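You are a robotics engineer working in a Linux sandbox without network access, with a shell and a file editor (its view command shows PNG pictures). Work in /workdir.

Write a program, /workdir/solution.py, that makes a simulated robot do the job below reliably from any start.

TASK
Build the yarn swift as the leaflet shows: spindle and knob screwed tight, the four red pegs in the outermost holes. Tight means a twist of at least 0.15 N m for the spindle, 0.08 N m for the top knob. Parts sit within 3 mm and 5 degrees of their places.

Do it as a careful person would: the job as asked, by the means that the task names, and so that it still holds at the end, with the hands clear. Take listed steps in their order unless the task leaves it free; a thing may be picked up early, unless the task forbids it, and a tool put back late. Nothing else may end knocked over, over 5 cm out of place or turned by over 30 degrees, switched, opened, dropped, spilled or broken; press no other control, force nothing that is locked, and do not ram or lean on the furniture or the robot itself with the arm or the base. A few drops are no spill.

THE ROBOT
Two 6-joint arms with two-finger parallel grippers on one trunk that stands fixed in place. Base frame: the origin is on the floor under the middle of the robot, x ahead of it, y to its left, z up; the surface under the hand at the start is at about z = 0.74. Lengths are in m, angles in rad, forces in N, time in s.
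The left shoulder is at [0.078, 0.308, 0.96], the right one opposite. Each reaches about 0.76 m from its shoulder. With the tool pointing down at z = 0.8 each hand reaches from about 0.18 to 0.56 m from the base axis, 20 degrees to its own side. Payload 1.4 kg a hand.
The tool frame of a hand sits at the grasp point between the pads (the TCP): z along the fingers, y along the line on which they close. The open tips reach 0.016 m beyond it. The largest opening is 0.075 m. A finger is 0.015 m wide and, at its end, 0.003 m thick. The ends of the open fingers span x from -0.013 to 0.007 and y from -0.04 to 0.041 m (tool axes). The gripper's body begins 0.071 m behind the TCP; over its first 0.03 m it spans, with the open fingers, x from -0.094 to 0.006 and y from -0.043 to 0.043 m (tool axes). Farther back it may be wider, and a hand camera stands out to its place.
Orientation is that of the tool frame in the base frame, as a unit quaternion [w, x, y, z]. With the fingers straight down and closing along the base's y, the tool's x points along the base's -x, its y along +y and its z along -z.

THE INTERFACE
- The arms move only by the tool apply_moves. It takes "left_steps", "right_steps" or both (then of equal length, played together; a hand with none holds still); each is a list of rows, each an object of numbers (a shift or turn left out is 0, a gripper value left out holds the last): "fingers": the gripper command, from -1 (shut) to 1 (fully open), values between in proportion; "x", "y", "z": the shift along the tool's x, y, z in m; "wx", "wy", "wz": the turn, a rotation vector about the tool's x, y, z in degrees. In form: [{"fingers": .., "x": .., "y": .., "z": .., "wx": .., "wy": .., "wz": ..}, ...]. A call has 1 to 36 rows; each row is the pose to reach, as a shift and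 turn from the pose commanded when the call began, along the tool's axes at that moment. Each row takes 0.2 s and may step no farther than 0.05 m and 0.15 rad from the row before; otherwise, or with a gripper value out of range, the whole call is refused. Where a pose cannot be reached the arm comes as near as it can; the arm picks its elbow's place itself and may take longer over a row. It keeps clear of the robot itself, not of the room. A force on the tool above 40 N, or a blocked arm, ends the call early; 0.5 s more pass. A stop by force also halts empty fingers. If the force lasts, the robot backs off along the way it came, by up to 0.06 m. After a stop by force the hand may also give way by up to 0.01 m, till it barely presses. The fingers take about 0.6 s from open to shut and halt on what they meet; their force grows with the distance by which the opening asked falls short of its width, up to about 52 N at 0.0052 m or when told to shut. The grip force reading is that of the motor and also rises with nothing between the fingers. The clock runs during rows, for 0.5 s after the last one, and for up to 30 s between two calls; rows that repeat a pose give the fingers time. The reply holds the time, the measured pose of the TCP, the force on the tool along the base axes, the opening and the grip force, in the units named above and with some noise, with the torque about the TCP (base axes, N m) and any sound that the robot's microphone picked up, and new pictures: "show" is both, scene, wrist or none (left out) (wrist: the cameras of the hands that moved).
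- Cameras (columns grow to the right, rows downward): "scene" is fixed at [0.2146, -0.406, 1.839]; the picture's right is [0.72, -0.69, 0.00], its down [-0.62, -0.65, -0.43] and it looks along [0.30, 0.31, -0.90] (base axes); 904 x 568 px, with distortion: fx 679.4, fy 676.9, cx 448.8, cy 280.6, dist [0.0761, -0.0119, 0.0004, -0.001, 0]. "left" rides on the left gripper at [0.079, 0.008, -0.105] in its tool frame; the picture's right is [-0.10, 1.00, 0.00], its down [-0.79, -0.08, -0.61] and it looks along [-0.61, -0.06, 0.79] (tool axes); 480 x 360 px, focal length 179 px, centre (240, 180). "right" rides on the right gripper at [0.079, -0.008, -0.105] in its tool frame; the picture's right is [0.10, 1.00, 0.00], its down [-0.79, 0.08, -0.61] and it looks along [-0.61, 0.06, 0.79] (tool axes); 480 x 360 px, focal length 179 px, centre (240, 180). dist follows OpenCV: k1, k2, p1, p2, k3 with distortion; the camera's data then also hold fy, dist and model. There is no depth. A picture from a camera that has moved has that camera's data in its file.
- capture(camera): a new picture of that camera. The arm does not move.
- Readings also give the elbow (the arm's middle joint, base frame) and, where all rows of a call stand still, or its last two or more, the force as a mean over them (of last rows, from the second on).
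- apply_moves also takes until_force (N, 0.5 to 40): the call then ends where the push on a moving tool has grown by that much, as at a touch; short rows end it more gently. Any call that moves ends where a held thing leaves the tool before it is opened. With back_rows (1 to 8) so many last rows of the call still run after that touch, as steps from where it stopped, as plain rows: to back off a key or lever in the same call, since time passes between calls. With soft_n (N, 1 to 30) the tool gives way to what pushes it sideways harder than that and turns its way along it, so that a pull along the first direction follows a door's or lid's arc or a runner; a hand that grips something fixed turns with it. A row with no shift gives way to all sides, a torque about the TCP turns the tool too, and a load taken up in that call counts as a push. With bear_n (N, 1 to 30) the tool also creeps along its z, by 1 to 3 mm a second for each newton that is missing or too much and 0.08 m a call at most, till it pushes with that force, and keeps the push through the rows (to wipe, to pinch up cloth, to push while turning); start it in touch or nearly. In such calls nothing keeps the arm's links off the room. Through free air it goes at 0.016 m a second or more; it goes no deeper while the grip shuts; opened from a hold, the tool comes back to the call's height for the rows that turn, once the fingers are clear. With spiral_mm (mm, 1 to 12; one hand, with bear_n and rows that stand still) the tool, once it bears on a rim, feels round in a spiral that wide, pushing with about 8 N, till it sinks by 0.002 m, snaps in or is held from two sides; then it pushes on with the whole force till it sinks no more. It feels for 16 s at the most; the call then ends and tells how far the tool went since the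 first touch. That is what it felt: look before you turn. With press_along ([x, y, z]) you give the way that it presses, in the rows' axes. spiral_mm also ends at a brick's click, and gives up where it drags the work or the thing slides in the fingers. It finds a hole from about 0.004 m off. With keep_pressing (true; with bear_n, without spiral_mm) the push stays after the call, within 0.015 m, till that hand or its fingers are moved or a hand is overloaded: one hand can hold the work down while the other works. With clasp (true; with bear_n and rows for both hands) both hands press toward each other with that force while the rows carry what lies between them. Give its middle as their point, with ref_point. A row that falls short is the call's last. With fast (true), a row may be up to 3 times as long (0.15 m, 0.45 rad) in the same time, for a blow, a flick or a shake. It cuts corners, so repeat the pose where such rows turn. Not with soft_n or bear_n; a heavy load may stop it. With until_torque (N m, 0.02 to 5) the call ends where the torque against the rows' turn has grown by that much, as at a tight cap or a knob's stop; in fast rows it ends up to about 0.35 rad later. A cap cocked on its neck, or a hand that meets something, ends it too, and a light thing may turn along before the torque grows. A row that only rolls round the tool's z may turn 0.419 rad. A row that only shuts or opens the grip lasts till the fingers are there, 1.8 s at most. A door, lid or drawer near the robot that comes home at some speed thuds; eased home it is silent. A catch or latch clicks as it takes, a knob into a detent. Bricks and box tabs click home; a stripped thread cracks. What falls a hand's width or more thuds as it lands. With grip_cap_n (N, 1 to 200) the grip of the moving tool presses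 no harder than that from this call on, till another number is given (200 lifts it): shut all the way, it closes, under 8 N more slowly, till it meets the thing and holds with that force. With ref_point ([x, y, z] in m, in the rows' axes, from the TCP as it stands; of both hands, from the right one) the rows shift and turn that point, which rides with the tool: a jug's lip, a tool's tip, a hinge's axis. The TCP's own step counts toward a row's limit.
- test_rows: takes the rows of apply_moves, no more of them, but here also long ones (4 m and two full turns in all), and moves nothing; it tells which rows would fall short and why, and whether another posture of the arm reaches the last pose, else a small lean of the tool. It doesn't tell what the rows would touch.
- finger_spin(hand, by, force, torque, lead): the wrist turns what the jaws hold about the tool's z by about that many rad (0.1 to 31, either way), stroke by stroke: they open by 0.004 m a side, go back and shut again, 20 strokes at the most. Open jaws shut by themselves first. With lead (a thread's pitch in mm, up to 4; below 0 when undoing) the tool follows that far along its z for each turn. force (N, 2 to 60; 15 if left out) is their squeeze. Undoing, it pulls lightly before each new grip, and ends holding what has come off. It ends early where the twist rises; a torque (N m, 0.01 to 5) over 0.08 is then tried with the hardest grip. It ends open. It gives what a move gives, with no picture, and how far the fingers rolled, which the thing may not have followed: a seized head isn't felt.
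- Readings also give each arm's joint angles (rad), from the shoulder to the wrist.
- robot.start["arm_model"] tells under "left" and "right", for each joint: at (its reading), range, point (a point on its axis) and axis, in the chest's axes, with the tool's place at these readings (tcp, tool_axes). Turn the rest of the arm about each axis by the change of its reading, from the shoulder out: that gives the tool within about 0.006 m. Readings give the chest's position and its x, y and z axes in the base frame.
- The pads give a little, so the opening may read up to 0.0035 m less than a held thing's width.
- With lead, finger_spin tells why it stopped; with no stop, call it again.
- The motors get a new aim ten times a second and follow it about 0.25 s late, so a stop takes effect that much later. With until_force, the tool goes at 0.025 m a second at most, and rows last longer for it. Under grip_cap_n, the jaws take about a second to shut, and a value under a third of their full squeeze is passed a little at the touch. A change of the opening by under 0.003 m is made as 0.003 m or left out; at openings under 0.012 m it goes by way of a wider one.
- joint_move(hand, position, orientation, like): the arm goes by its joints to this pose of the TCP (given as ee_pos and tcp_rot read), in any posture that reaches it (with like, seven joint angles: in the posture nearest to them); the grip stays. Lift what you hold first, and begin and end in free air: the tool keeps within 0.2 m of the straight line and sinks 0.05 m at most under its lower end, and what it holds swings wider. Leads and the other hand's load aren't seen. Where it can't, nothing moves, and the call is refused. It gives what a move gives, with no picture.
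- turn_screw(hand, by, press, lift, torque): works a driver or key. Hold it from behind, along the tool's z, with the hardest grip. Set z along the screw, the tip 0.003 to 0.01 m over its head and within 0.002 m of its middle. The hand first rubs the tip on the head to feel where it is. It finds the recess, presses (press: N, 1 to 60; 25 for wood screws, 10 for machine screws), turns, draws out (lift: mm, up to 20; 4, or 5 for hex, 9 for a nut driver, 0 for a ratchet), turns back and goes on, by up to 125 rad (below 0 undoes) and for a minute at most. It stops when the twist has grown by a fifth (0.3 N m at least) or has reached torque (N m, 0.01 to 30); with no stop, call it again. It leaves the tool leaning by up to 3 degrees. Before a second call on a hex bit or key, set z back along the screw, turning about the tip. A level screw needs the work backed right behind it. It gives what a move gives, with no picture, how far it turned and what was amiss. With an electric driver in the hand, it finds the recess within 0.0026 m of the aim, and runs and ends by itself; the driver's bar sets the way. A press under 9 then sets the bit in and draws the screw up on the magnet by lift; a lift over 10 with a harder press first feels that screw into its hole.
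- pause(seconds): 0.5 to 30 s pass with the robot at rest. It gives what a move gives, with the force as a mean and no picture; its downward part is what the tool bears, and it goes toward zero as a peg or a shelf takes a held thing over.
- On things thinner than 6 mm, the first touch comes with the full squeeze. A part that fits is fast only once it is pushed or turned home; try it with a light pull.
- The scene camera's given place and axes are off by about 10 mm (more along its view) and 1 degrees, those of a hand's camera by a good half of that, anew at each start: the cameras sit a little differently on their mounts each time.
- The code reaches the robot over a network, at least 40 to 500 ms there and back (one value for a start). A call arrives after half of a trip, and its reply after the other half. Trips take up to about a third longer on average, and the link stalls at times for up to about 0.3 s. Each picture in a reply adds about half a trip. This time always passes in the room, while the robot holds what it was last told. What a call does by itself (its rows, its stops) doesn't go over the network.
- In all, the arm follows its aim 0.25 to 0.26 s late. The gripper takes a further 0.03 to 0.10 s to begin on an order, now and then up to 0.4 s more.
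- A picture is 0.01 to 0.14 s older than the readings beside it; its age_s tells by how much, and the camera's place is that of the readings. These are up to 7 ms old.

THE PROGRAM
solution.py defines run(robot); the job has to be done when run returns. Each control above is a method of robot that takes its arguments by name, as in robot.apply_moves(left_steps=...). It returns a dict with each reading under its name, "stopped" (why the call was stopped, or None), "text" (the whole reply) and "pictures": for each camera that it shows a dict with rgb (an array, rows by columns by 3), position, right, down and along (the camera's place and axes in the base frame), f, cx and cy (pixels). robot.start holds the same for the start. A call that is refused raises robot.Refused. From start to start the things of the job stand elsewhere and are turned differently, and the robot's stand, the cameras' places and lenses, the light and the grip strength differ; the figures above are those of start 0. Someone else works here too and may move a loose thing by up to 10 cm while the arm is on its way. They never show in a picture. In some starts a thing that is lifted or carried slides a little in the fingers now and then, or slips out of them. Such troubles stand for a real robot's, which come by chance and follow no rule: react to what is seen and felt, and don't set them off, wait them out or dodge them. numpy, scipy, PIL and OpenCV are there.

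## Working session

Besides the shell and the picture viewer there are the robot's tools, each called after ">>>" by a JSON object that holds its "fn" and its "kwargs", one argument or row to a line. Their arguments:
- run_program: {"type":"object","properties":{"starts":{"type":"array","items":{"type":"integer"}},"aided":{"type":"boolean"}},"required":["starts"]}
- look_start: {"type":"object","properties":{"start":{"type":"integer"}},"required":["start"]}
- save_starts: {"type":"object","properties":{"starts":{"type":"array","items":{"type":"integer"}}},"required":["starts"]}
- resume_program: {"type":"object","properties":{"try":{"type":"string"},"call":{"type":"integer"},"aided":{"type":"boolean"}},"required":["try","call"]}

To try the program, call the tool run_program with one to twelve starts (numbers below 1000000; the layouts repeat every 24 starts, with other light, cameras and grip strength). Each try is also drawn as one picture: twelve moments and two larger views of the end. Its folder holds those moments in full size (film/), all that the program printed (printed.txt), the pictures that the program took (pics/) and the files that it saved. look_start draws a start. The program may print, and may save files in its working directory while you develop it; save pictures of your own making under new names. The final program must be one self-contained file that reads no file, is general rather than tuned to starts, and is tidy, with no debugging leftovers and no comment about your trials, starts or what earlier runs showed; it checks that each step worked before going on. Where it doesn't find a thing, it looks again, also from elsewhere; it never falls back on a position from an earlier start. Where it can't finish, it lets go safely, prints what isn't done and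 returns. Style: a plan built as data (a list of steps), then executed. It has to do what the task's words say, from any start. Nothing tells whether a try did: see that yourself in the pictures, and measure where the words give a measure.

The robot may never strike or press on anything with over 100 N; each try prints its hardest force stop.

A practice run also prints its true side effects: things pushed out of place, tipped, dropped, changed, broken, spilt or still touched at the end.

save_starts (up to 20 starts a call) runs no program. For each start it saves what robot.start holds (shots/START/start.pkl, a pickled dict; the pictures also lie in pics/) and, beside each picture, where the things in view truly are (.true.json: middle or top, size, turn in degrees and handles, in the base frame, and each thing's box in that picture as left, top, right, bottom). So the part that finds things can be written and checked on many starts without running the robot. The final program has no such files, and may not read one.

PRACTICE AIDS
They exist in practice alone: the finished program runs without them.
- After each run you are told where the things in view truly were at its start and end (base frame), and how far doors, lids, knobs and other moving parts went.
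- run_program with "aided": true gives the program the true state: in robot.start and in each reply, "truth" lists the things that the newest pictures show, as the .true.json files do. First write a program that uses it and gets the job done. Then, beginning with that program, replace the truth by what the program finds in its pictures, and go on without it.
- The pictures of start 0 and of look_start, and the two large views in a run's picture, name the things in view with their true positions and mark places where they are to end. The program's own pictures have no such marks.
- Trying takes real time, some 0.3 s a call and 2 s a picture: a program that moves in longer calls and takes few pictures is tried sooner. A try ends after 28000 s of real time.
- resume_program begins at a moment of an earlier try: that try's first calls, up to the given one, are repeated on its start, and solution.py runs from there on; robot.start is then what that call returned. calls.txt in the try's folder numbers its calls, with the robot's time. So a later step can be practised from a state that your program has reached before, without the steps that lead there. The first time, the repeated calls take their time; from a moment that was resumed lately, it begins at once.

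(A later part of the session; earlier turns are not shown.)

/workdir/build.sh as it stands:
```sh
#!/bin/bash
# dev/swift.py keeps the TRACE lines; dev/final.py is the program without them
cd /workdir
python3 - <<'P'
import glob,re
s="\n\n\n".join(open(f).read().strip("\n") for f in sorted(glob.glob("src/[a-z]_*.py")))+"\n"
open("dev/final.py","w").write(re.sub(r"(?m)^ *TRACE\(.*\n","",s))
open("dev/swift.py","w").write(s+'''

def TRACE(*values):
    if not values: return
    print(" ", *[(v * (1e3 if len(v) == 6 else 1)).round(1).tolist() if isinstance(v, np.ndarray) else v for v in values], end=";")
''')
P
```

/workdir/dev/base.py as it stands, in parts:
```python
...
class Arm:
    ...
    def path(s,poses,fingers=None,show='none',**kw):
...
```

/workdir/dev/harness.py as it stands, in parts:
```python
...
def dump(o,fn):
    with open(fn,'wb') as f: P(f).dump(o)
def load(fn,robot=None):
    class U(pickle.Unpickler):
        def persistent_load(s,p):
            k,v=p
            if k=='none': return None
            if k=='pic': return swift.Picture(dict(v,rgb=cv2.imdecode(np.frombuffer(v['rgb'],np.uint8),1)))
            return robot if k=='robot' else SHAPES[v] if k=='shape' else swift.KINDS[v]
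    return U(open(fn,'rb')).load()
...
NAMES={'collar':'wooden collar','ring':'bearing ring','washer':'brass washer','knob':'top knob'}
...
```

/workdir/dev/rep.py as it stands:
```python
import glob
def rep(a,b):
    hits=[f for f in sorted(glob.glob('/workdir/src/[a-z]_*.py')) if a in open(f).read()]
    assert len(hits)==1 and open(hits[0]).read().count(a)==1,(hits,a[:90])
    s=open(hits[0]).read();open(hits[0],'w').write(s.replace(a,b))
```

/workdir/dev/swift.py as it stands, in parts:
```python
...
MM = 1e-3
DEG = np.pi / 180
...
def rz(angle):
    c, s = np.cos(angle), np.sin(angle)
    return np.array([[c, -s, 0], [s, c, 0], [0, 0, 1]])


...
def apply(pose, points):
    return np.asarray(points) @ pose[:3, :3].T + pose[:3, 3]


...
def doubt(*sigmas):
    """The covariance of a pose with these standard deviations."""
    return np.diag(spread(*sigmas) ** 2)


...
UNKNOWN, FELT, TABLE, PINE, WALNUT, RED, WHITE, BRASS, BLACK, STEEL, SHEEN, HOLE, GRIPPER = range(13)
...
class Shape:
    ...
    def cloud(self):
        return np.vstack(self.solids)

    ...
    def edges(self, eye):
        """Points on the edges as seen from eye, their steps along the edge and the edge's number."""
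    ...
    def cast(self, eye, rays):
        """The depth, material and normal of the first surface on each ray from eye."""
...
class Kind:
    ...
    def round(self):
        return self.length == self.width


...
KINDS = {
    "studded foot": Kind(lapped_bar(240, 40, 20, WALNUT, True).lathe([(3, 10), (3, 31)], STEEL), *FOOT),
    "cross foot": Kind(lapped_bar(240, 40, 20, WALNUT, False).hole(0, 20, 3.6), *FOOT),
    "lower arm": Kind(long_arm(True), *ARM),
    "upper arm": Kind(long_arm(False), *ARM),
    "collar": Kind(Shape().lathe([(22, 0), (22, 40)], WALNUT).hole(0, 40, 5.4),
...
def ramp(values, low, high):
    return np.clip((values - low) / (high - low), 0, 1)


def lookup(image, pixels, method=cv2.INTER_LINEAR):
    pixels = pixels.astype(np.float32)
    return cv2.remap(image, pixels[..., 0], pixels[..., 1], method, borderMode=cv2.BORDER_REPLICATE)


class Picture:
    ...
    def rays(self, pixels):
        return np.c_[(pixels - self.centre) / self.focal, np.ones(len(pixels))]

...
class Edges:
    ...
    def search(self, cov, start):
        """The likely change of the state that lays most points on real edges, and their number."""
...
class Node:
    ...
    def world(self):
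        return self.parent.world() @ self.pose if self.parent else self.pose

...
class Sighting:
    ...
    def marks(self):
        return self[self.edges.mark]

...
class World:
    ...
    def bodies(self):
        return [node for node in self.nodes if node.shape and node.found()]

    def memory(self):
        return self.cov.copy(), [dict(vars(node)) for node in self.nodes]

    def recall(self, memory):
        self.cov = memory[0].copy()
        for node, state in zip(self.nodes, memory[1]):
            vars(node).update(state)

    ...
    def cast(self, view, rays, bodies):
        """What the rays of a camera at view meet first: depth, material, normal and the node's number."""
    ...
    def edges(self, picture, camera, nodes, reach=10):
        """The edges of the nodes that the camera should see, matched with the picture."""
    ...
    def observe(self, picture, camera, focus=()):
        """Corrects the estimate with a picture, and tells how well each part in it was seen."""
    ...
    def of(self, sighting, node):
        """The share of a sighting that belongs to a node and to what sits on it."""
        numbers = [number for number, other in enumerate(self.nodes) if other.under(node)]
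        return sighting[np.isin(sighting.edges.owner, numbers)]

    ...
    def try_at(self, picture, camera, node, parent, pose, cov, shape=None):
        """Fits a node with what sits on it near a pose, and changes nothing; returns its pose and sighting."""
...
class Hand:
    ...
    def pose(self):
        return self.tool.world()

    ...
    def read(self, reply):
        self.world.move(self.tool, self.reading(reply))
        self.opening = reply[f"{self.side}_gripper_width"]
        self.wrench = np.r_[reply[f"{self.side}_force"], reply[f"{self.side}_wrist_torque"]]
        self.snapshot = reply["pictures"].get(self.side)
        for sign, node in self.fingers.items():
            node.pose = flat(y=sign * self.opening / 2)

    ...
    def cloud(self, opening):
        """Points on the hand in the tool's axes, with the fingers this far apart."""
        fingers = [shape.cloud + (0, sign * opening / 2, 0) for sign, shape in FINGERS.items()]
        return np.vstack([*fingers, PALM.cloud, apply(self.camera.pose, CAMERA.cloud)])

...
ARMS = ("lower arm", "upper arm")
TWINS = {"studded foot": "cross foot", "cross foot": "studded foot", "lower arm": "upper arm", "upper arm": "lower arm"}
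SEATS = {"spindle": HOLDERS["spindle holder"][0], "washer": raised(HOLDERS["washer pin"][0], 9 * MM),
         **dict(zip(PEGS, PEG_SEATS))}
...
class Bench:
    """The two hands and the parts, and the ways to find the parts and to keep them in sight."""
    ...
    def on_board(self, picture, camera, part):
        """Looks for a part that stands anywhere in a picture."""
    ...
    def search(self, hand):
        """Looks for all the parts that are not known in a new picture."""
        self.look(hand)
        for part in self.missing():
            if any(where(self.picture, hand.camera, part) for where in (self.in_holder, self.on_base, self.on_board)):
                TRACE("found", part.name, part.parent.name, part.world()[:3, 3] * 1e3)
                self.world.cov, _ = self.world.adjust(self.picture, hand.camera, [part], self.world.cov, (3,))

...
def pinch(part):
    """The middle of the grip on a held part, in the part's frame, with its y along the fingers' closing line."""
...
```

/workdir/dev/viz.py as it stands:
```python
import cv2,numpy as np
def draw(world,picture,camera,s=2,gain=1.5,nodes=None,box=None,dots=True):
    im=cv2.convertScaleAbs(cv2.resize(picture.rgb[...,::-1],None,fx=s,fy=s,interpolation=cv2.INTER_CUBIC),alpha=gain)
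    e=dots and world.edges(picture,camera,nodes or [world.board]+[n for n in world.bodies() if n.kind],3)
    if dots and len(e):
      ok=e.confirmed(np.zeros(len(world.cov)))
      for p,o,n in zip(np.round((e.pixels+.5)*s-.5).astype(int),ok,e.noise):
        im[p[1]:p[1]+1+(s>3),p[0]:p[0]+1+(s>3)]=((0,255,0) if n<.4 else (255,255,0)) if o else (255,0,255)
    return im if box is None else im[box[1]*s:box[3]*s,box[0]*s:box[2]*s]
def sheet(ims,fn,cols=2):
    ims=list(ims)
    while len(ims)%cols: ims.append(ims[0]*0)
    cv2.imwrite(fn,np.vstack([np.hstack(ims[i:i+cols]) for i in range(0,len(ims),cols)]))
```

View /workdir/tmp/w1.png

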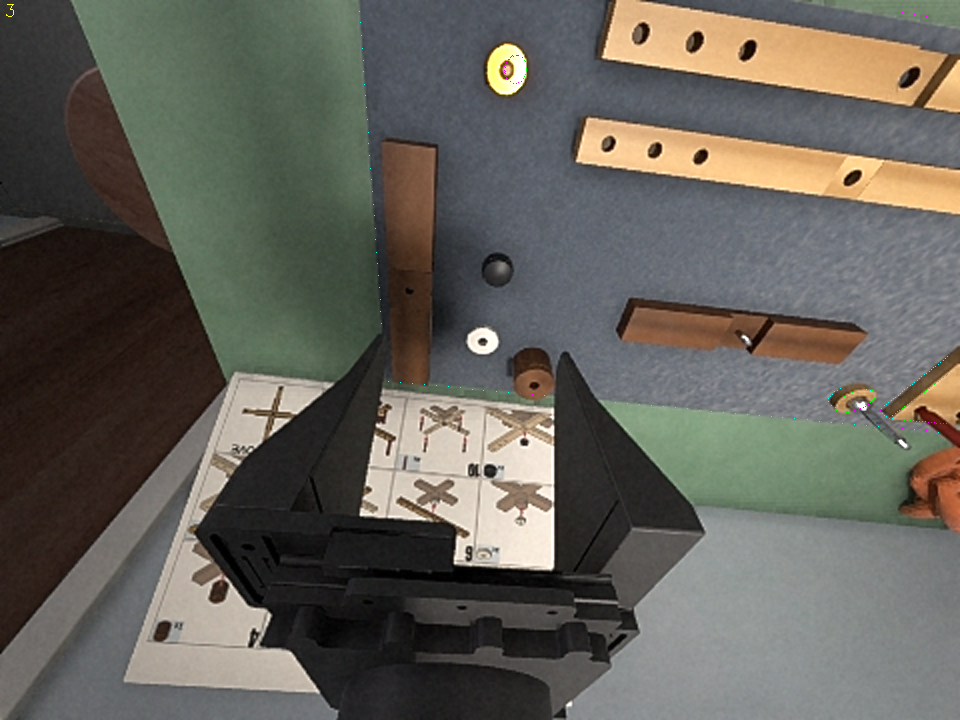

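View /workdir/tmp/w.png

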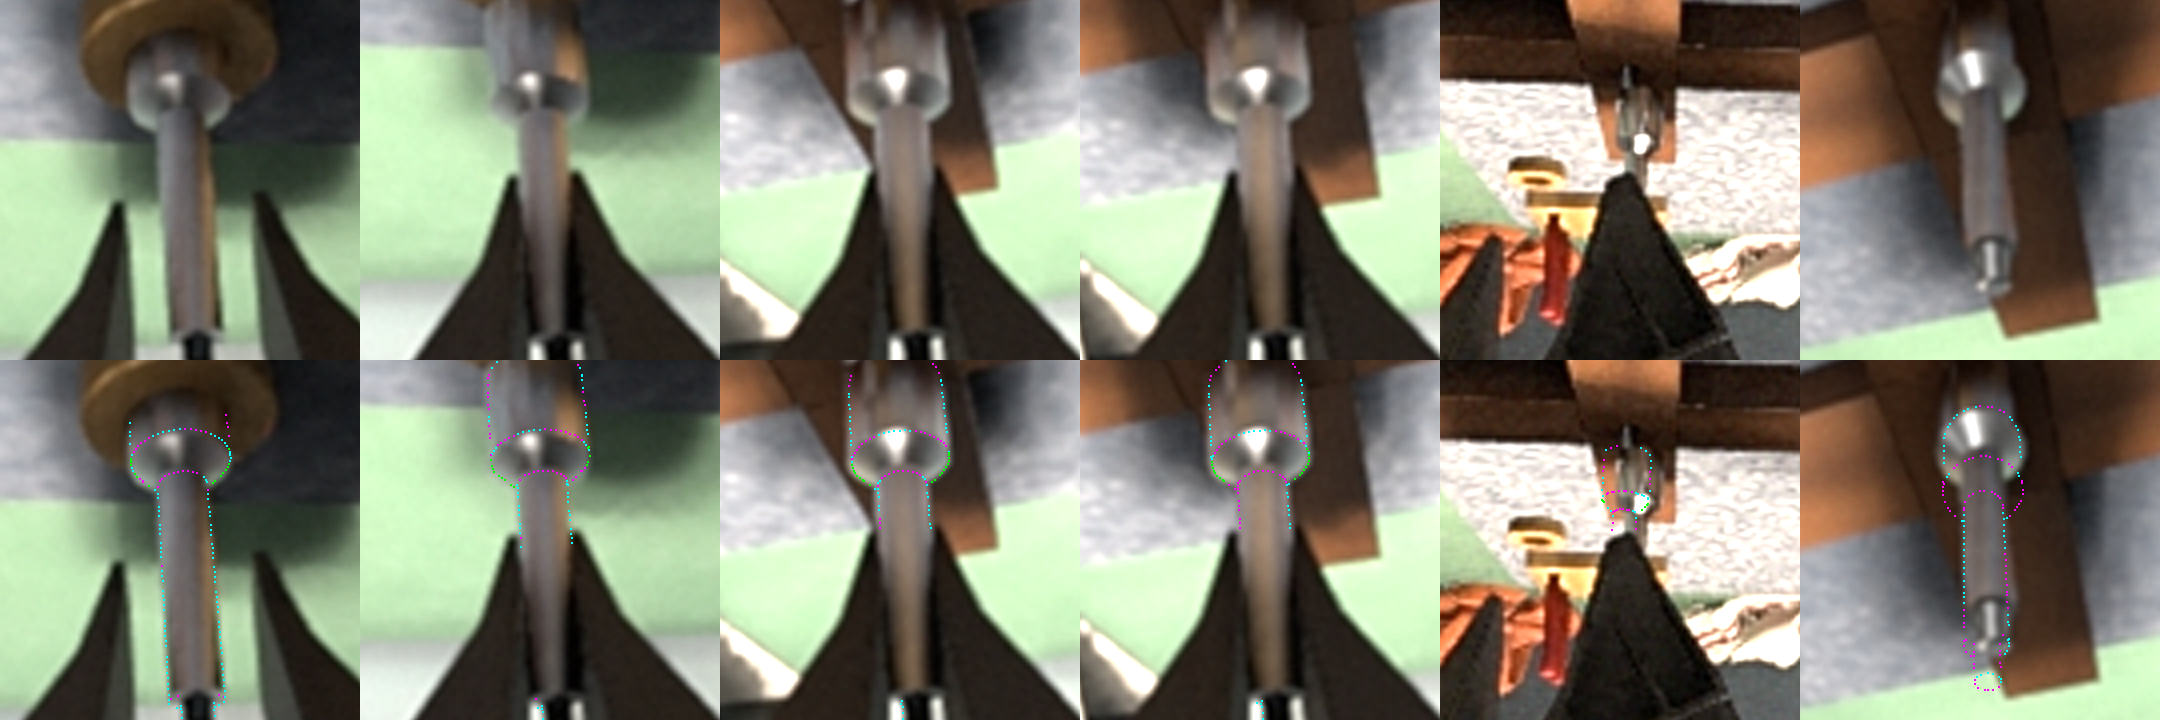

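```bash
cd /workdir; python3 - <<'E'
import pickle
L=pickle.load(open('runs/050_start117/log.pkl','rb'))
for n,name,kw,r in L:
    if n in (55,62):
        t=r['truth'];t=t['things'] if isinstance(t,dict) else t
        print([x for x in t if x['name'] in('spindle','studded foot')])
E
cat dev/stats.py; python3 dev/stats.py 050 | cut -c1-200
```

```text
[{'name': 'studded foot', 'centre': [0.537, 0.166, 0.763], 'size': [0.24, 0.04, 0.031], 'yaw': -92.0, 'tilt': 0, 'foot_top_z': [0.748, 0.779]}, {'name': 'spindle', 'centre': [0.538, 0.173, 0.819], 'size': [0.02, 0.02, 0.08], 'yaw': -113.0, 'tilt': 0, 'foot_top_z': [0.779, 0.859]}]
[{'name': 'studded foot', 'centre': [0.537, 0.166, 0.763], 'size': [0.24, 0.04, 0.031], 'yaw': -92.0, 'tilt': 0, 'foot_top_z': [0.748, 0.779]}, {'name': 'spindle', 'centre': [0.536, 0.166, 0.819], 'size': [0.02, 0.02, 0.08], 'yaw': -112.0, 'tilt': 2, 'foot_top_z': [0.779, 0.86]}]
"""stats.py run: descents per step and final yaws"""
import sys,glob,re,pickle
for d in sorted(glob.glob(f'/workdir/runs/{sys.argv[1]}_start*')):
    t=open(d+'/trace.txt').read();o=[]
    for m in re.split(r'\n== ',t)[1:]:
        k=m.split()[0];w=''.join(re.findall(r'  ([DPR]);',m));pl=m.count('witness') 
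        if 'P' in w or 'R' in w or (int(k) in range(14,18) and m.count('plunge')>3): o.append(f"{k}:{w or 'pl%d'%m.count('plunge')}")
    last={}
    for n,name,kw,r in pickle.load(open(d+'/log.pkl','rb')):
        tr=r.get('truth') or [];tr=tr['things'] if isinstance(tr,dict) else tr
        for x in tr: last[x['name']]=x
    y=lambda n:round((last[n]['yaw']-last['studded foot']['yaw']+45)%90-45)
    print(d[-7:],*o,'| yaw',y('cross foot'),y('lower arm'),y('upper arm'))
tart112 5:DDDPDDDD 6:DDDPPDD | yaw 1 1 1
tart113 1:DDPDD 2:DDPPR 5:DDPDDD 6:DDDPPRPPRPPRPPRPPDDD 7:DDDDPDPDPPD | yaw 1 0 -2
tart114 1:DDDPD 2:DPP 6:DDDPDDD 7:DDDPDPDPDPDPPD | yaw 1 1 1
tart115 2:DDPPRPPRPP 4:DDDDDDPDDDPPRPPRPDDD 5:DDDPDDDD 7:DDDPDPDPDPPRPPRD | yaw 1 1 1
tart116 4:DDDDDPPRDDD 6:DDDPDDD 7:DDDDPDPDPPD | yaw 1 2 1
tart117 2:DDPPRPPRPPRPPRPPRPPRPPR | yaw 1 0 0
tart118 2:DDPPRPPRPP 4:DDDDDDDPPDDDDDDDD 6:DDDPPDD 7:DDDPPRPD | yaw 1 0 0
tart119 1:DDPDDPPRPPRPD 2:DDPPRPPRP 7:DDDDPPD 11:DDP 14:pl4 | yaw 1 -1 0
tart120 | yaw 0 0 0
tart121 1:DDDPPD 7:DDDPDD 11:DDPPRPP | yaw 0 1 2
tart122 5:DDPPRPDDD 17:pl4 | yaw 0 2 2
tart123 1:DDDPPD 2:DPPRPP 5:DDDPPRDDD 6:DDDPPRDD 7:DDDDPD | yaw 1 2 3
```

```bash
cd /workdir; cat > dev/spbias.py <<'E'
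"""spbias.py part runs...: error of the held part against the foot, in the tool's heading; replays each look"""
import sys,glob,re; sys.path.insert(0,'/workdir/dev')
from harness import *
from swift import *
import swift
swift.TRACE=lambda *a:None
name=sys.argv[1];k0={'spindle':2,'knob':11}[name];tn=NAMES.get(name,name)
for run in sys.argv[2:]:
  for d in sorted(glob.glob(f'/workdir/runs/{run}*')):
    t=open(d+'/trace.txt').read();m=re.search(rf'== {k0} .*?@(\d+)',t);m2=re.search(rf'== {k0+1} .*?@(\d+)',t)
    if not m or not m2: continue
    T={};TT={}
    for n,nm,kw,r in pickle.load(open(d+'/log.pkl','rb')):
        tr=r.get('truth') or [];tr=tr['things'] if isinstance(tr,dict) else tr
        for x in tr: T[x['name']]=x
        TT[n]=dict(T)
    rows=[]
    for n in range(int(m[1]),int(m2[1])):
        f=f'{d}/obs/{n:04d}.pkl'
        if not os.path.exists(f): continue
        W,pic,cam,focus=load(f);k=next(k for k in W.nodes if k.name==name);ft=next(k for k in W.nodes if k.name=='studded foot')
        if k.parent is not cam.parent or ft not in focus: continue
        seen=W.observe(pic,cam,focus);T=TT[n]
        R=rz((T['work board']['yaw']+90)*DEG);h=pinch(k);H=(k.world()@h)[:3,:3];H=H*np.sign(-H[:,0]@cam.parent.world()[:3,0]);
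        mid=apply(k.world(),(0,0,k.shape.cloud[:,2].max()/2))-ft.world()[:3,3]
        tru=R.T@(np.array(T[tn]['centre'])-np.r_[T['studded foot']['centre'][:2],.748])
        e=(mid-tru);lean=k.world()[:3,2]
        rows.append([e@H[:,0]*1e3,e@H[:,1]*1e3,e[2]*1e3,T[tn]['tilt'],lean[:2]@H[:2,0]/DEG,W.of(seen,k).share,tru[:2]@H[:2,0]*1e3])
    rows=np.array(rows);tool=cam.parent.world()
    print(d[-12:],cam.parent.name[0],'lean %.0f'%(np.arccos(-tool[2,2])/DEG),len(rows),'first',rows[0,:3].round(1),'med',np.median(rows,0).round(1),'last',rows[-1].round(1))
E
python3 dev/spbias.py spindle 048 050;python3 dev/spbias.py knob 048 050
```

```text
048_start101 l lean 24 8 first [0.  0.9 1.5] med [ 1.3  0.6 -0.1  2.  -0.4  0.6  0.9] last [ 1.5  0.9 -0.5  1.  -1.   0.6  0.5]
048_start109 l lean 10 6 first [0.4 1.1 0.6] med [ 0.4  0.8  0.2  2.  -0.5  0.7 -0.2] last [ 1.2  0.6  0.1  0.  -2.3  0.8  0. ]
048_start110 l lean 9 5 first [0.2 0.2 0.9] med [ 0.7  0.2  0.2  1.  -0.3  0.7  0.3] last [ 1.2  1.2 -0.1  2.  -0.1  0.7  0.3]
/048_start14 l lean 8 6 first [-0.5 -0.3  1.4] med [ 0.  -0.2  0.3  1.5 -0.4  0.8  0.7] last [ 0.2 -0.1  0.3  1.  -0.6  0.7  0.9]
/048_start19 l lean 9 7 first [ 0.5 -0.   0.6] med [ 0.9  0.1  0.2  2.  -0.2  0.8 -0.3] last [-0.2  0.1  0.   3.  -0.2  0.8  2.2]
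/048_start22 l lean 16 7 first [0.1 0.1 1.6] med [ 0.4  0.2 -0.   5.  -0.4  0.6  0.1] last [-0.2 -0.4 -0.2  5.  -0.4  0.7  3.1]
050_start112 l lean 15 5 first [0.6 0.2 1.1] med [ 0.8  0.2  0.2  1.  -0.5  0.8 -0.3] last [ 0.6 -0.2  0.6  1.  -0.5  0.8  0.9]
050_start113 l lean 18 7 first [0.4 0.5 1.6] med [ 2.2  0.8  0.2  3.  -0.3  0.7 -0.8] last [ 0.9  0.7 -0.1  3.  -0.3  0.7  1.9]
050_start114 l lean 14 6 first [0.2 0.2 0.2] med [ 0.9  0.9  0.2  0.5 -0.1  0.8 -1.7] last [ 1.1  0.9  0.3  0.  -0.2  0.8  0.5]
050_start115 l lean 10 9 first [0.  0.4 1.3] med [ 0.1  0.2  0.5  5.  -0.2  0.6  0.6] last [0.1 0.2 1.2 0.  0.2 0.7 0. ]
050_start116 l lean 35 6 first [-0.2 -0.1  1.1] med [ 2.8 -0.  -0.3  2.  -0.2  0.6 -0.5] last [ 2.8  0.4 -0.6  2.  -0.3  0.6 -0.8]
050_start117 l lean 26 14 first [ 1.5  0.8 -0.2] med [ 3.3 -0.   0.3  2.  -0.6  0.6 -3.1] last [ 3.9 -0.6 -0.9  5.   0.7  0.6 -9.4]
050_start118 l lean 20 8 first [0.1 0.6 0.6] med [ 0.1  0.1  0.6  3.  -0.3  0.7  0.9] last [-0.2  0.1  0.6  1.  -0.2  0.7  0.9]
050_start119 l lean 19 8 first [0.1 0.4 1.3] med [ 0.3  0.2  0.5  3.5 -0.3  0.8  0.9] last [-0.6  0.1  1.3  1.  -0.4  0.7  0.9]
050_start121 l lean 20 6 first [0.4 0.4 0.7] med [ 1.7  0.3  0.3  1.  -0.2  0.7 -0.3] last [ 1.7  0.2  0.2  0.  -0.5  0.7  0. ]
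050_start122 l lean 20 5 first [-0.8  0.3  1.3] med [ 0.8  0.3  0.4  1.  -0.5  0.7  0.5] last [ 1.5  0.3  0.2  1.  -0.8  0.7  0. ]
050_start123 l lean 9 8 first [1.  0.5 0.9] med [ 0.9  0.3  0.4  2.  -0.3  0.8  0. ] last [ 0.9 -0.3  0.6  2.  -0.3  0.8  0.8]
048_start101 r lean 25 5 first [ 0.8 -0.4 -0.2] med [ 0.9  0.1 -0.2  0.  -0.4  0.7 -0.1] last [ 1.3 -0.1 -0.5  0.  -0.4  0.6  0. ]
048_start109 r lean 25 6 first [1.3 0.  0.1] med [ 0.9  0.1 -0.4  0.   0.2  0.8 -0.9] last [ 1.2  0.2 -0.5  0.  -0.6  0.8  0. ]
048_start110 r lean 40 6 first [0.7 0.4 0.5] med [ 2.3  0.5 -0.3  1.  -0.4  0.7 -0.7] last [ 2.5  0.4 -0.5  0.  -0.9  0.4  0. ]
/048_start19 r lean 47 6 first [ 2.5 -0.3 -0.6] med [ 1.7 -0.5 -0.1  2.5  0.1  0.9 -2.2] last [ 1.7 -0.1 -0.1  0.  -0.5  0.9  0. ]
/048_start22 r lean 26 6 first [ 0.4 -0.5 -0.3] med [ 0.6  0.2 -0.2  0.5 -0.1  0.8 -0.5] last [ 0.6  0.  -0.4  0.  -0.6  0.7  0. ]
050_start112 r lean 26 7 first [0.9 0.4 0. ] med [ 0.6 -0.  -0.4  0.   0.1  0.8  0. ] last [ 0.8 -0.  -0.5  0.  -0.2  0.6  0. ]
050_start113 r lean 26 5 first [ 1.  -0.1 -0.3] med [ 0.6 -0.1 -0.3  0.  -0.2  0.8  0. ] last [ 0.8 -0.3 -0.5  0.  -0.2  0.8  0. ]
050_start114 r lean 16 5 first [ 0.8  0.6 -1.1] med [ 0.8  0.4 -0.5  0.  -0.1  0.8  0. ] last [ 0.8  0.1 -0.5  0.  -0.3  0.7  0. ]
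050_start115 l lean 20 5 first [ 2.8 -0.2 -0.8] med [ 1.7 -0.2 -0.7  1.  -0.   0.6 -0.5] last [ 1.1 -0.  -0.6  0.  -0.1  0.4  0. ]
050_start116 r lean 10 6 first [ 1.5  0.4 -1.2] med [ 1.   0.4 -0.7  0.5 -0.   0.7 -1. ] last [ 1.1  0.3 -0.6  0.  -0.1  0.6  0. ]
050_start118 r lean 19 6 first [ 1.2 -0.2 -0.4] med [ 1.  -0.7 -0.4  1.  -0.3  0.9  0.1] last [ 0.9 -0.3 -0.6  0.  -0.5  0.8  0. ]
050_start119 r lean 19 7 first [ 1.9  0.4 -0.5] med [ 1.6  0.1 -0.5  0.  -0.4  0.8 -1.7] last [ 1.2  0.1 -0.6  0.  -0.4  0.6  0. ]
050_start121 r lean 18 8 first [0.4 0.8 0. ] med [ 0.9  0.7 -0.4  1.5  0.1  0.8  0.1] last [ 1.1  0.4 -0.5  0.  -0.5  0.5  0. ]
050_start122 r lean 19 5 first [0.6 0.6 0.8] med [ 0.6  0.6  0.6  0.   0.1  0.7 -0.1] last [ 0.6  0.6 -0.2  1.   0.3  0.8  0.7]
050_start123 r lean 20 6 first [0.8 0.5 0. ] med [ 0.6  0.3 -0.   0.5 -0.1  0.8 -1. ] last [ 1.4  0.8 -0.3  0.  -0.3  0.6 -0.7]
```

```bash
cd /workdir; cat > dev/woods.py <<'E'
import sys,glob,re; sys.path.insert(0,'/workdir/dev')
from harness import *
from swift import *
import swift
swift.TRACE=lambda *a:None
R={'pine':[],'walnut':[]}
for d in sorted(glob.glob('/workdir/runs/04[38]_*')+glob.glob('/workdir/runs/050_*')):
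    m=re.search(r'== 1 .*?@(\d+)',open(d+'/trace.txt').read())
    if not m: continue
    b,_=load(f'{d}/snap/{m[1]}.pkl',None)
    for f in sorted(glob.glob(d+'/obs/*.pkl')):
        if int(f[-8:-4])>int(m[1]): break
        W,pic,cam,focus=load(f);W.observe(pic,cam,focus)
        for k in W.nodes:
            if k.kind: k.pose=b.parts[k.name].pose;k.known=True
        px=np.stack(np.meshgrid(np.arange(2,480,3.),np.arange(2,360,3.)),-1).reshape(-1,2)
        dep,mat,nor,own=W.cast(cam.world(),pic.rays(px),W.bodies());c=lookup(pic.colours,px[None])[0]
        for i,k in enumerate(W.nodes):
            if k.kind and k.kind.material in(PINE,WALNUT):
                s=(own==i)&(nor[:,2]>.9)
                if s.sum()>40: R['pine' if k.kind.material==PINE else 'walnut'].append(np.median(c[s],0))
for k,v in R.items():
    v=np.array(v);print(k,len(v));print(np.percentile(v,[0,2,10,50,90,98,100],axis=0).T)
pickle.dump(R,open('/workdir/tmp/woods.pkl','wb'))
E
python3 dev/woods.py; for p in 1 2 4 5 6 7 9 11 14; do echo -n "$p: "; for d in runs/048_* runs/050_*; do awk "/^== $p /{p=1} /^== $((p+1)) /{p=0} p" $d/trace.txt | grep -o -E 'left \[[^]]*\] [0-9]+ [0-9.]+' | awk '{printf "%s ", $NF}'; done; echo; done
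```

```text
pine 244
[[4.2  4.35 4.51 4.78 5.01 5.12 5.36]
 [0.46 0.48 0.51 0.57 0.64 0.66 0.67]
 [0.06 0.1  0.11 0.13 0.16 0.18 0.18]]
walnut 308
[[ 3.35  3.62  3.82  4.21  4.44  4.52  4.85]
 [ 0.36  0.46  0.53  0.63  0.7   0.74  0.77]
 [-0.11 -0.1  -0.09 -0.06 -0.04 -0.03 -0.01]]
1: 0.96 0.95 0.98 0.97 0.97 0.97 0.97 0.97 0.99 0.96 0.99 0.96 0.92 0.94 0.94 0.99 0.95 0.98 
2: 0.66 0.82 0.82 0.85 0.78 0.79 0.87 0.78 0.78 0.78 0.67 0.37 0.64 0.8 0.7 0.8 0.74 
4: 0.89 0.89 0.82 0.91 0.83 0.84 0.94 0.77 0.83 0.83 0.88 0.94 0.93 0.94 0.9 0.95 
5: 0.79 0.83 0.88 0.85 0.71 0.76 0.83 0.72 1.0 0.86 0.96 0.94 0.73 0.68 0.86 0.8 
6: 0.92 0.89 0.98 0.95 0.96 0.98 0.93 0.98 0.85 0.94 0.9 0.93 0.93 0.9 0.93 0.93 
7: 0.98 1.0 0.99 1.0 1.0 0.98 0.99 1.0 0.99 0.98 0.99 0.99 0.99 0.99 0.95 0.99 
9: 0.82 0.83 0.86 0.87 0.7 0.73 0.96 0.78 0.86 0.86 0.82 0.88 0.78 0.75 0.82 0.79 
11: 0.81 0.7 0.9 0.96 0.72 0.66 0.88 0.81 0.73 0.78 0.82 0.74 0.75 0.7 0.81 
14: 0.91 0.98 0.96 0.97 0.93 0.93 0.99 0.98 0.98 0.91 0.97 0.94 0.98 0.96 0.96 
```

```bash
cd /workdir; cat > tmp/e.py <<'E'
import sys; sys.path.insert(0,'dev')
from rep import rep
rep('''        return wood * ramp(green, 0.6, 0.4), tells
''','''        if material == PINE:
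            return wood * ramp(green, 0.01, 0.09) * ramp(green, 0.6, 0.4), tells
        return wood * ramp(green, 0.06, -0.02), tells
''')
E
python3 tmp/e.py; ./build.sh; cat > dev/findtest.py <<'E'
"""replays the searches of the survey with nothing known; counts hits, misses and wrong finds"""
import sys,glob,re; sys.path.insert(0,'/workdir/dev')
from harness import *
from swift import *
import swift
from multiprocessing import Pool
swift.TRACE=lambda *a:None
def one(d):
    m=re.search(r'== 1 .*?@(\d+)',open(d+'/trace.txt').read());out=[]
    b,_=load(f'{d}/snap/{m[1] if m else 0}.pkl',None);true={n:p.pose for n,p in b.parts.items()}
    for f in sorted(glob.glob(d+'/obs/*.pkl'))[:6]:
        if m and int(f[-8:-4])>int(m[1]): break
        W,pic,cam,focus=load(f);W.observe(pic,cam,focus)
        b.world=W;b.parts={k.name:k for k in W.nodes if k.kind};b.loose={p for n,p in b.parts.items() if n not in SEATS}
        for n in ('studded foot','cross foot','lower arm','upper arm','collar'):
            for k in b.parts.values(): k.known=False
            if b.on_board(pic,cam,b.parts[n]):
                e=np.linalg.norm((b.parts[n].pose-true[n])[:2,3]);out.append((n,'ok' if e<.012 else 'WRONG %s %s %.0f'%(d[-12:],f[-8:-4],e*1e3)))
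            else: out.append((n,'miss'))
    return d,out
from collections import Counter
C=Counter()
with Pool(2) as p:
    for d,out in p.imap(one,sorted(sum((glob.glob(f'/workdir/runs/{r}*') for r in sys.argv[1:]),[]))):
        C.update(out);print(d[-12:],[sum(o==(n,'ok') for o in out) for n in ('studded foot','cross foot','lower arm','upper arm','collar')],end='; ')
print();print(sorted(C.items()))
E
time python3 dev/findtest.py 048 050
```

```text
Still running in the background as job /tmp/bash_jobs.1000/8b701645419d (pid 9791).
```

```bash
sleep 200; cat /tmp/bash_jobs.1000/8b701645419d/stdout /tmp/bash_jobs.1000/8b701645419d/stderr; top -bn1 | head -12
```

```text
top - 00:03:30 up  8:29,  0 users,  load average: 3.95, 3.61, 2.40
Tasks: 84 total, 3 running, 81 sleep, 0 d-sleep, 0 stopped, 0 zombie
%Cpu(s): 97.6 us,  2.4 sy,  0.0 ni,  0.0 id,  0.0 wa,  0.0 hi,  0.0 si,  0.0 st 
MiB Mem :   3984.7 total,   3335.1 free,    500.0 used,    401.7 buff/cache     
MiB Swap:      0.0 total,      0.0 free,      0.0 used.   3484.7 avail Mem 

  PID USER      PR  NI    VIRT    RES    SHR S  %CPU  %MEM     TIME+ COMMAND
 9802 agent     20   0  504028  93228  22716 R 102.9   2.3  13:26.17 python3.13
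 9801 agent     20   0  570268  94624  23380 R  98.0   2.3  13:29.41 python3.13
    1 root      10 -10   66156  14240  10076 S   0.0   0.3   2:08.74 process_a+
    2 root      20   0       0      0      0 S   0.0   0.0   0:00.01 kthreadd
    3 root      20   0       0      0      0 S   0.0   0.0   0:00.00 pool_work+
```

```bash
kill -- -$(cat /tmp/bash_jobs.1000/8b701645419d/pid); cd /workdir; export OMP_NUM_THREADS=1 OPENBLAS_NUM_THREADS=1; time timeout 560 python3 -u dev/findtest.py 050
```

```text
050_start112 [6, 2, 2, 2, 2]; 050_start113 [6, 2, 1, 2, 4]; 050_start114 [6, 2, 1, 3, 2]; 050_start115 [5, 2, 3, 3, 3]; 050_start116 [6, 2, 1, 4, 4]; 050_start117 [5, 2, 3, 3, 2]; 050_start118 [6, 2, 2, 2, 2]; 050_start119 [6, 2, 2, 3, 2]; 050_start120 [0, 0, 0, 0, 0]; 050_start121 [6, 2, 3, 4, 3]; 050_start122 [5, 2, 2, 1, 3]; 050_start123 [6, 2, 1, 2, 4]; 
[(('collar', 'WRONG 050_start120 0003 241'), 1), (('collar', 'WRONG 050_start120 0004 243'), 1), (('collar', 'miss'), 39), (('collar', 'ok'), 31), (('cross foot', 'WRONG 050_start120 0003 341'), 1), (('cross foot', 'WRONG 050_start120 0004 343'), 1), (('cross foot', 'miss'), 48), (('cross foot', 'ok'), 22), (('lower arm', 'WRONG 050_start120 0005 154'), 1), (('lower arm', 'WRONG 050_start120 0010 152'), 1), (('lower arm', 'miss'), 49), (('lower arm', 'ok'), 21), (('studded foot', 'WRONG 050_start120 0003 53'), 1), (('studded foot', 'WRONG 050_start120 0004 54'), 1), (('studded foot', 'WRONG 050_start120 0005 54'), 1), (('studded foot', 'WRONG 050_start120 0008 55'), 1), (('studded foot', 'WRONG 050_start120 0009 55'), 1), (('studded foot', 'WRONG 050_start120 0010 56'), 1), (('studded foot', 'miss'), 3), (('studded foot', 'ok'), 63), (('upper arm', 'WRONG 050_start120 0003 93'), 1), (('upper arm', 'WRONG 050_start120 0008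 94'), 1), (('upper arm', 'WRONG 050_start120 0010 93'), 1), (('upper arm', 'WRONG 050_start122 0003 60'), 1), (('upper arm', 'miss'), 39), (('upper arm', 'ok'), 29)]
real	1m54.015s
user	3m44.361s
sys	0m0.317s
```

```bash
cd /workdir; export OMP_NUM_THREADS=1; head -5 runs/050_start122/trace.txt | cut -c1-400; cat > tmp/t.py <<'E'
import sys,glob,re; sys.path.insert(0,'/workdir/dev')
from harness import *
from swift import *
import swift
from viz import *
swift.TRACE=lambda *a:None
d='runs/050_start122';b,_=load(f'{d}/snap/11.pkl',None)
W,pic,cam,focus=load(d+'/obs/0003.pkl');W.observe(pic,cam,focus)
b.world=W;b.parts={k.name:k for k in W.nodes if k.kind};b.loose=set(b.parts.values())
ims=[]
def is_bar(self,picture,camera,part,pose,seen):
    kind, world, cov = part.kind, self.world, doubt(0.3, 0.3, 0.3, 0.1, 0.1, 0.1)
    own, other = (world.try_at(picture, camera, part, world.board, pose, cov, shape)[1] for shape in (kind.shape, KINDS[TWINS[part.name]].shape))
    own, other = (s[abs(s.edges.along) < (kind.width / 2 + 4) * MM] for s in (own, other))
    r=orig(self,picture,camera,part,pose,seen)
    print(part.name,pose[:3,3]*1e3,seen.count,round(seen.share,2),round(seen.marks.share,2),own.count,round(own.share,2),other.count,round(other.share,2),r)
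    m=W.memory();part.pose=pose;part.known=True;ims.append(draw(W,pic,cam,3,1.2,nodes=[part],box=[260,0,480,120],dots=True).copy());W.recall(m)
    return r
orig=Bench.is_bar;Bench.is_bar=is_bar
for n in ARMS:
    for k in b.parts.values(): k.known=False
    b.on_board(pic,cam,b.parts[n])
sheet(ims,'tmp/w.png',2)
E
python3 tmp/t.py
```

```text
== 0 find the parts @0 t=0
  register 109 0.93;  register 74 0.95;   look[3] 0.77
  found studded foot board [55.4, 1.4, 0.0];  found cross foot board [44.9, -335.2, 0.0];  found lower arm board [-152.0, 0.0, 0.0];  found upper arm board [-92.5, 0.5, 0.0];  found collar board [157.9, -138.4, 0.0];  found ring board [22.2, -420.9, -8.0];  found knob board [19.4, -254.4, 0.0];  found spindle board [130.0, 190.0, 0.0];  found peg 1 board [60.0, 270.0, 0.0];  found peg 3 board [130
   look[5] 0.98
lower arm [-92.18   0.45   1.  ] 194 0.84 0.55 36 0.36 21 1.0 False
lower arm [-152.05    0.03    1.25] 191 0.95 0.87 45 0.98 26 0.35 True
upper arm [-92.43   0.51   0.81] 177 0.96 0.84 21 1.0 38 0.39 True
upper arm [-152.89  -69.29   -0.18] 171 0.66 0.22 26 0.62 46 0.24 False
upper arm [-152.28   -0.23    1.  ] 171 0.87 0.67 26 0.46 43 1.0 False
upper arm [-152.63  -33.66    0.39] 167 0.75 0.42 25 0.6 43 0.21 False
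```

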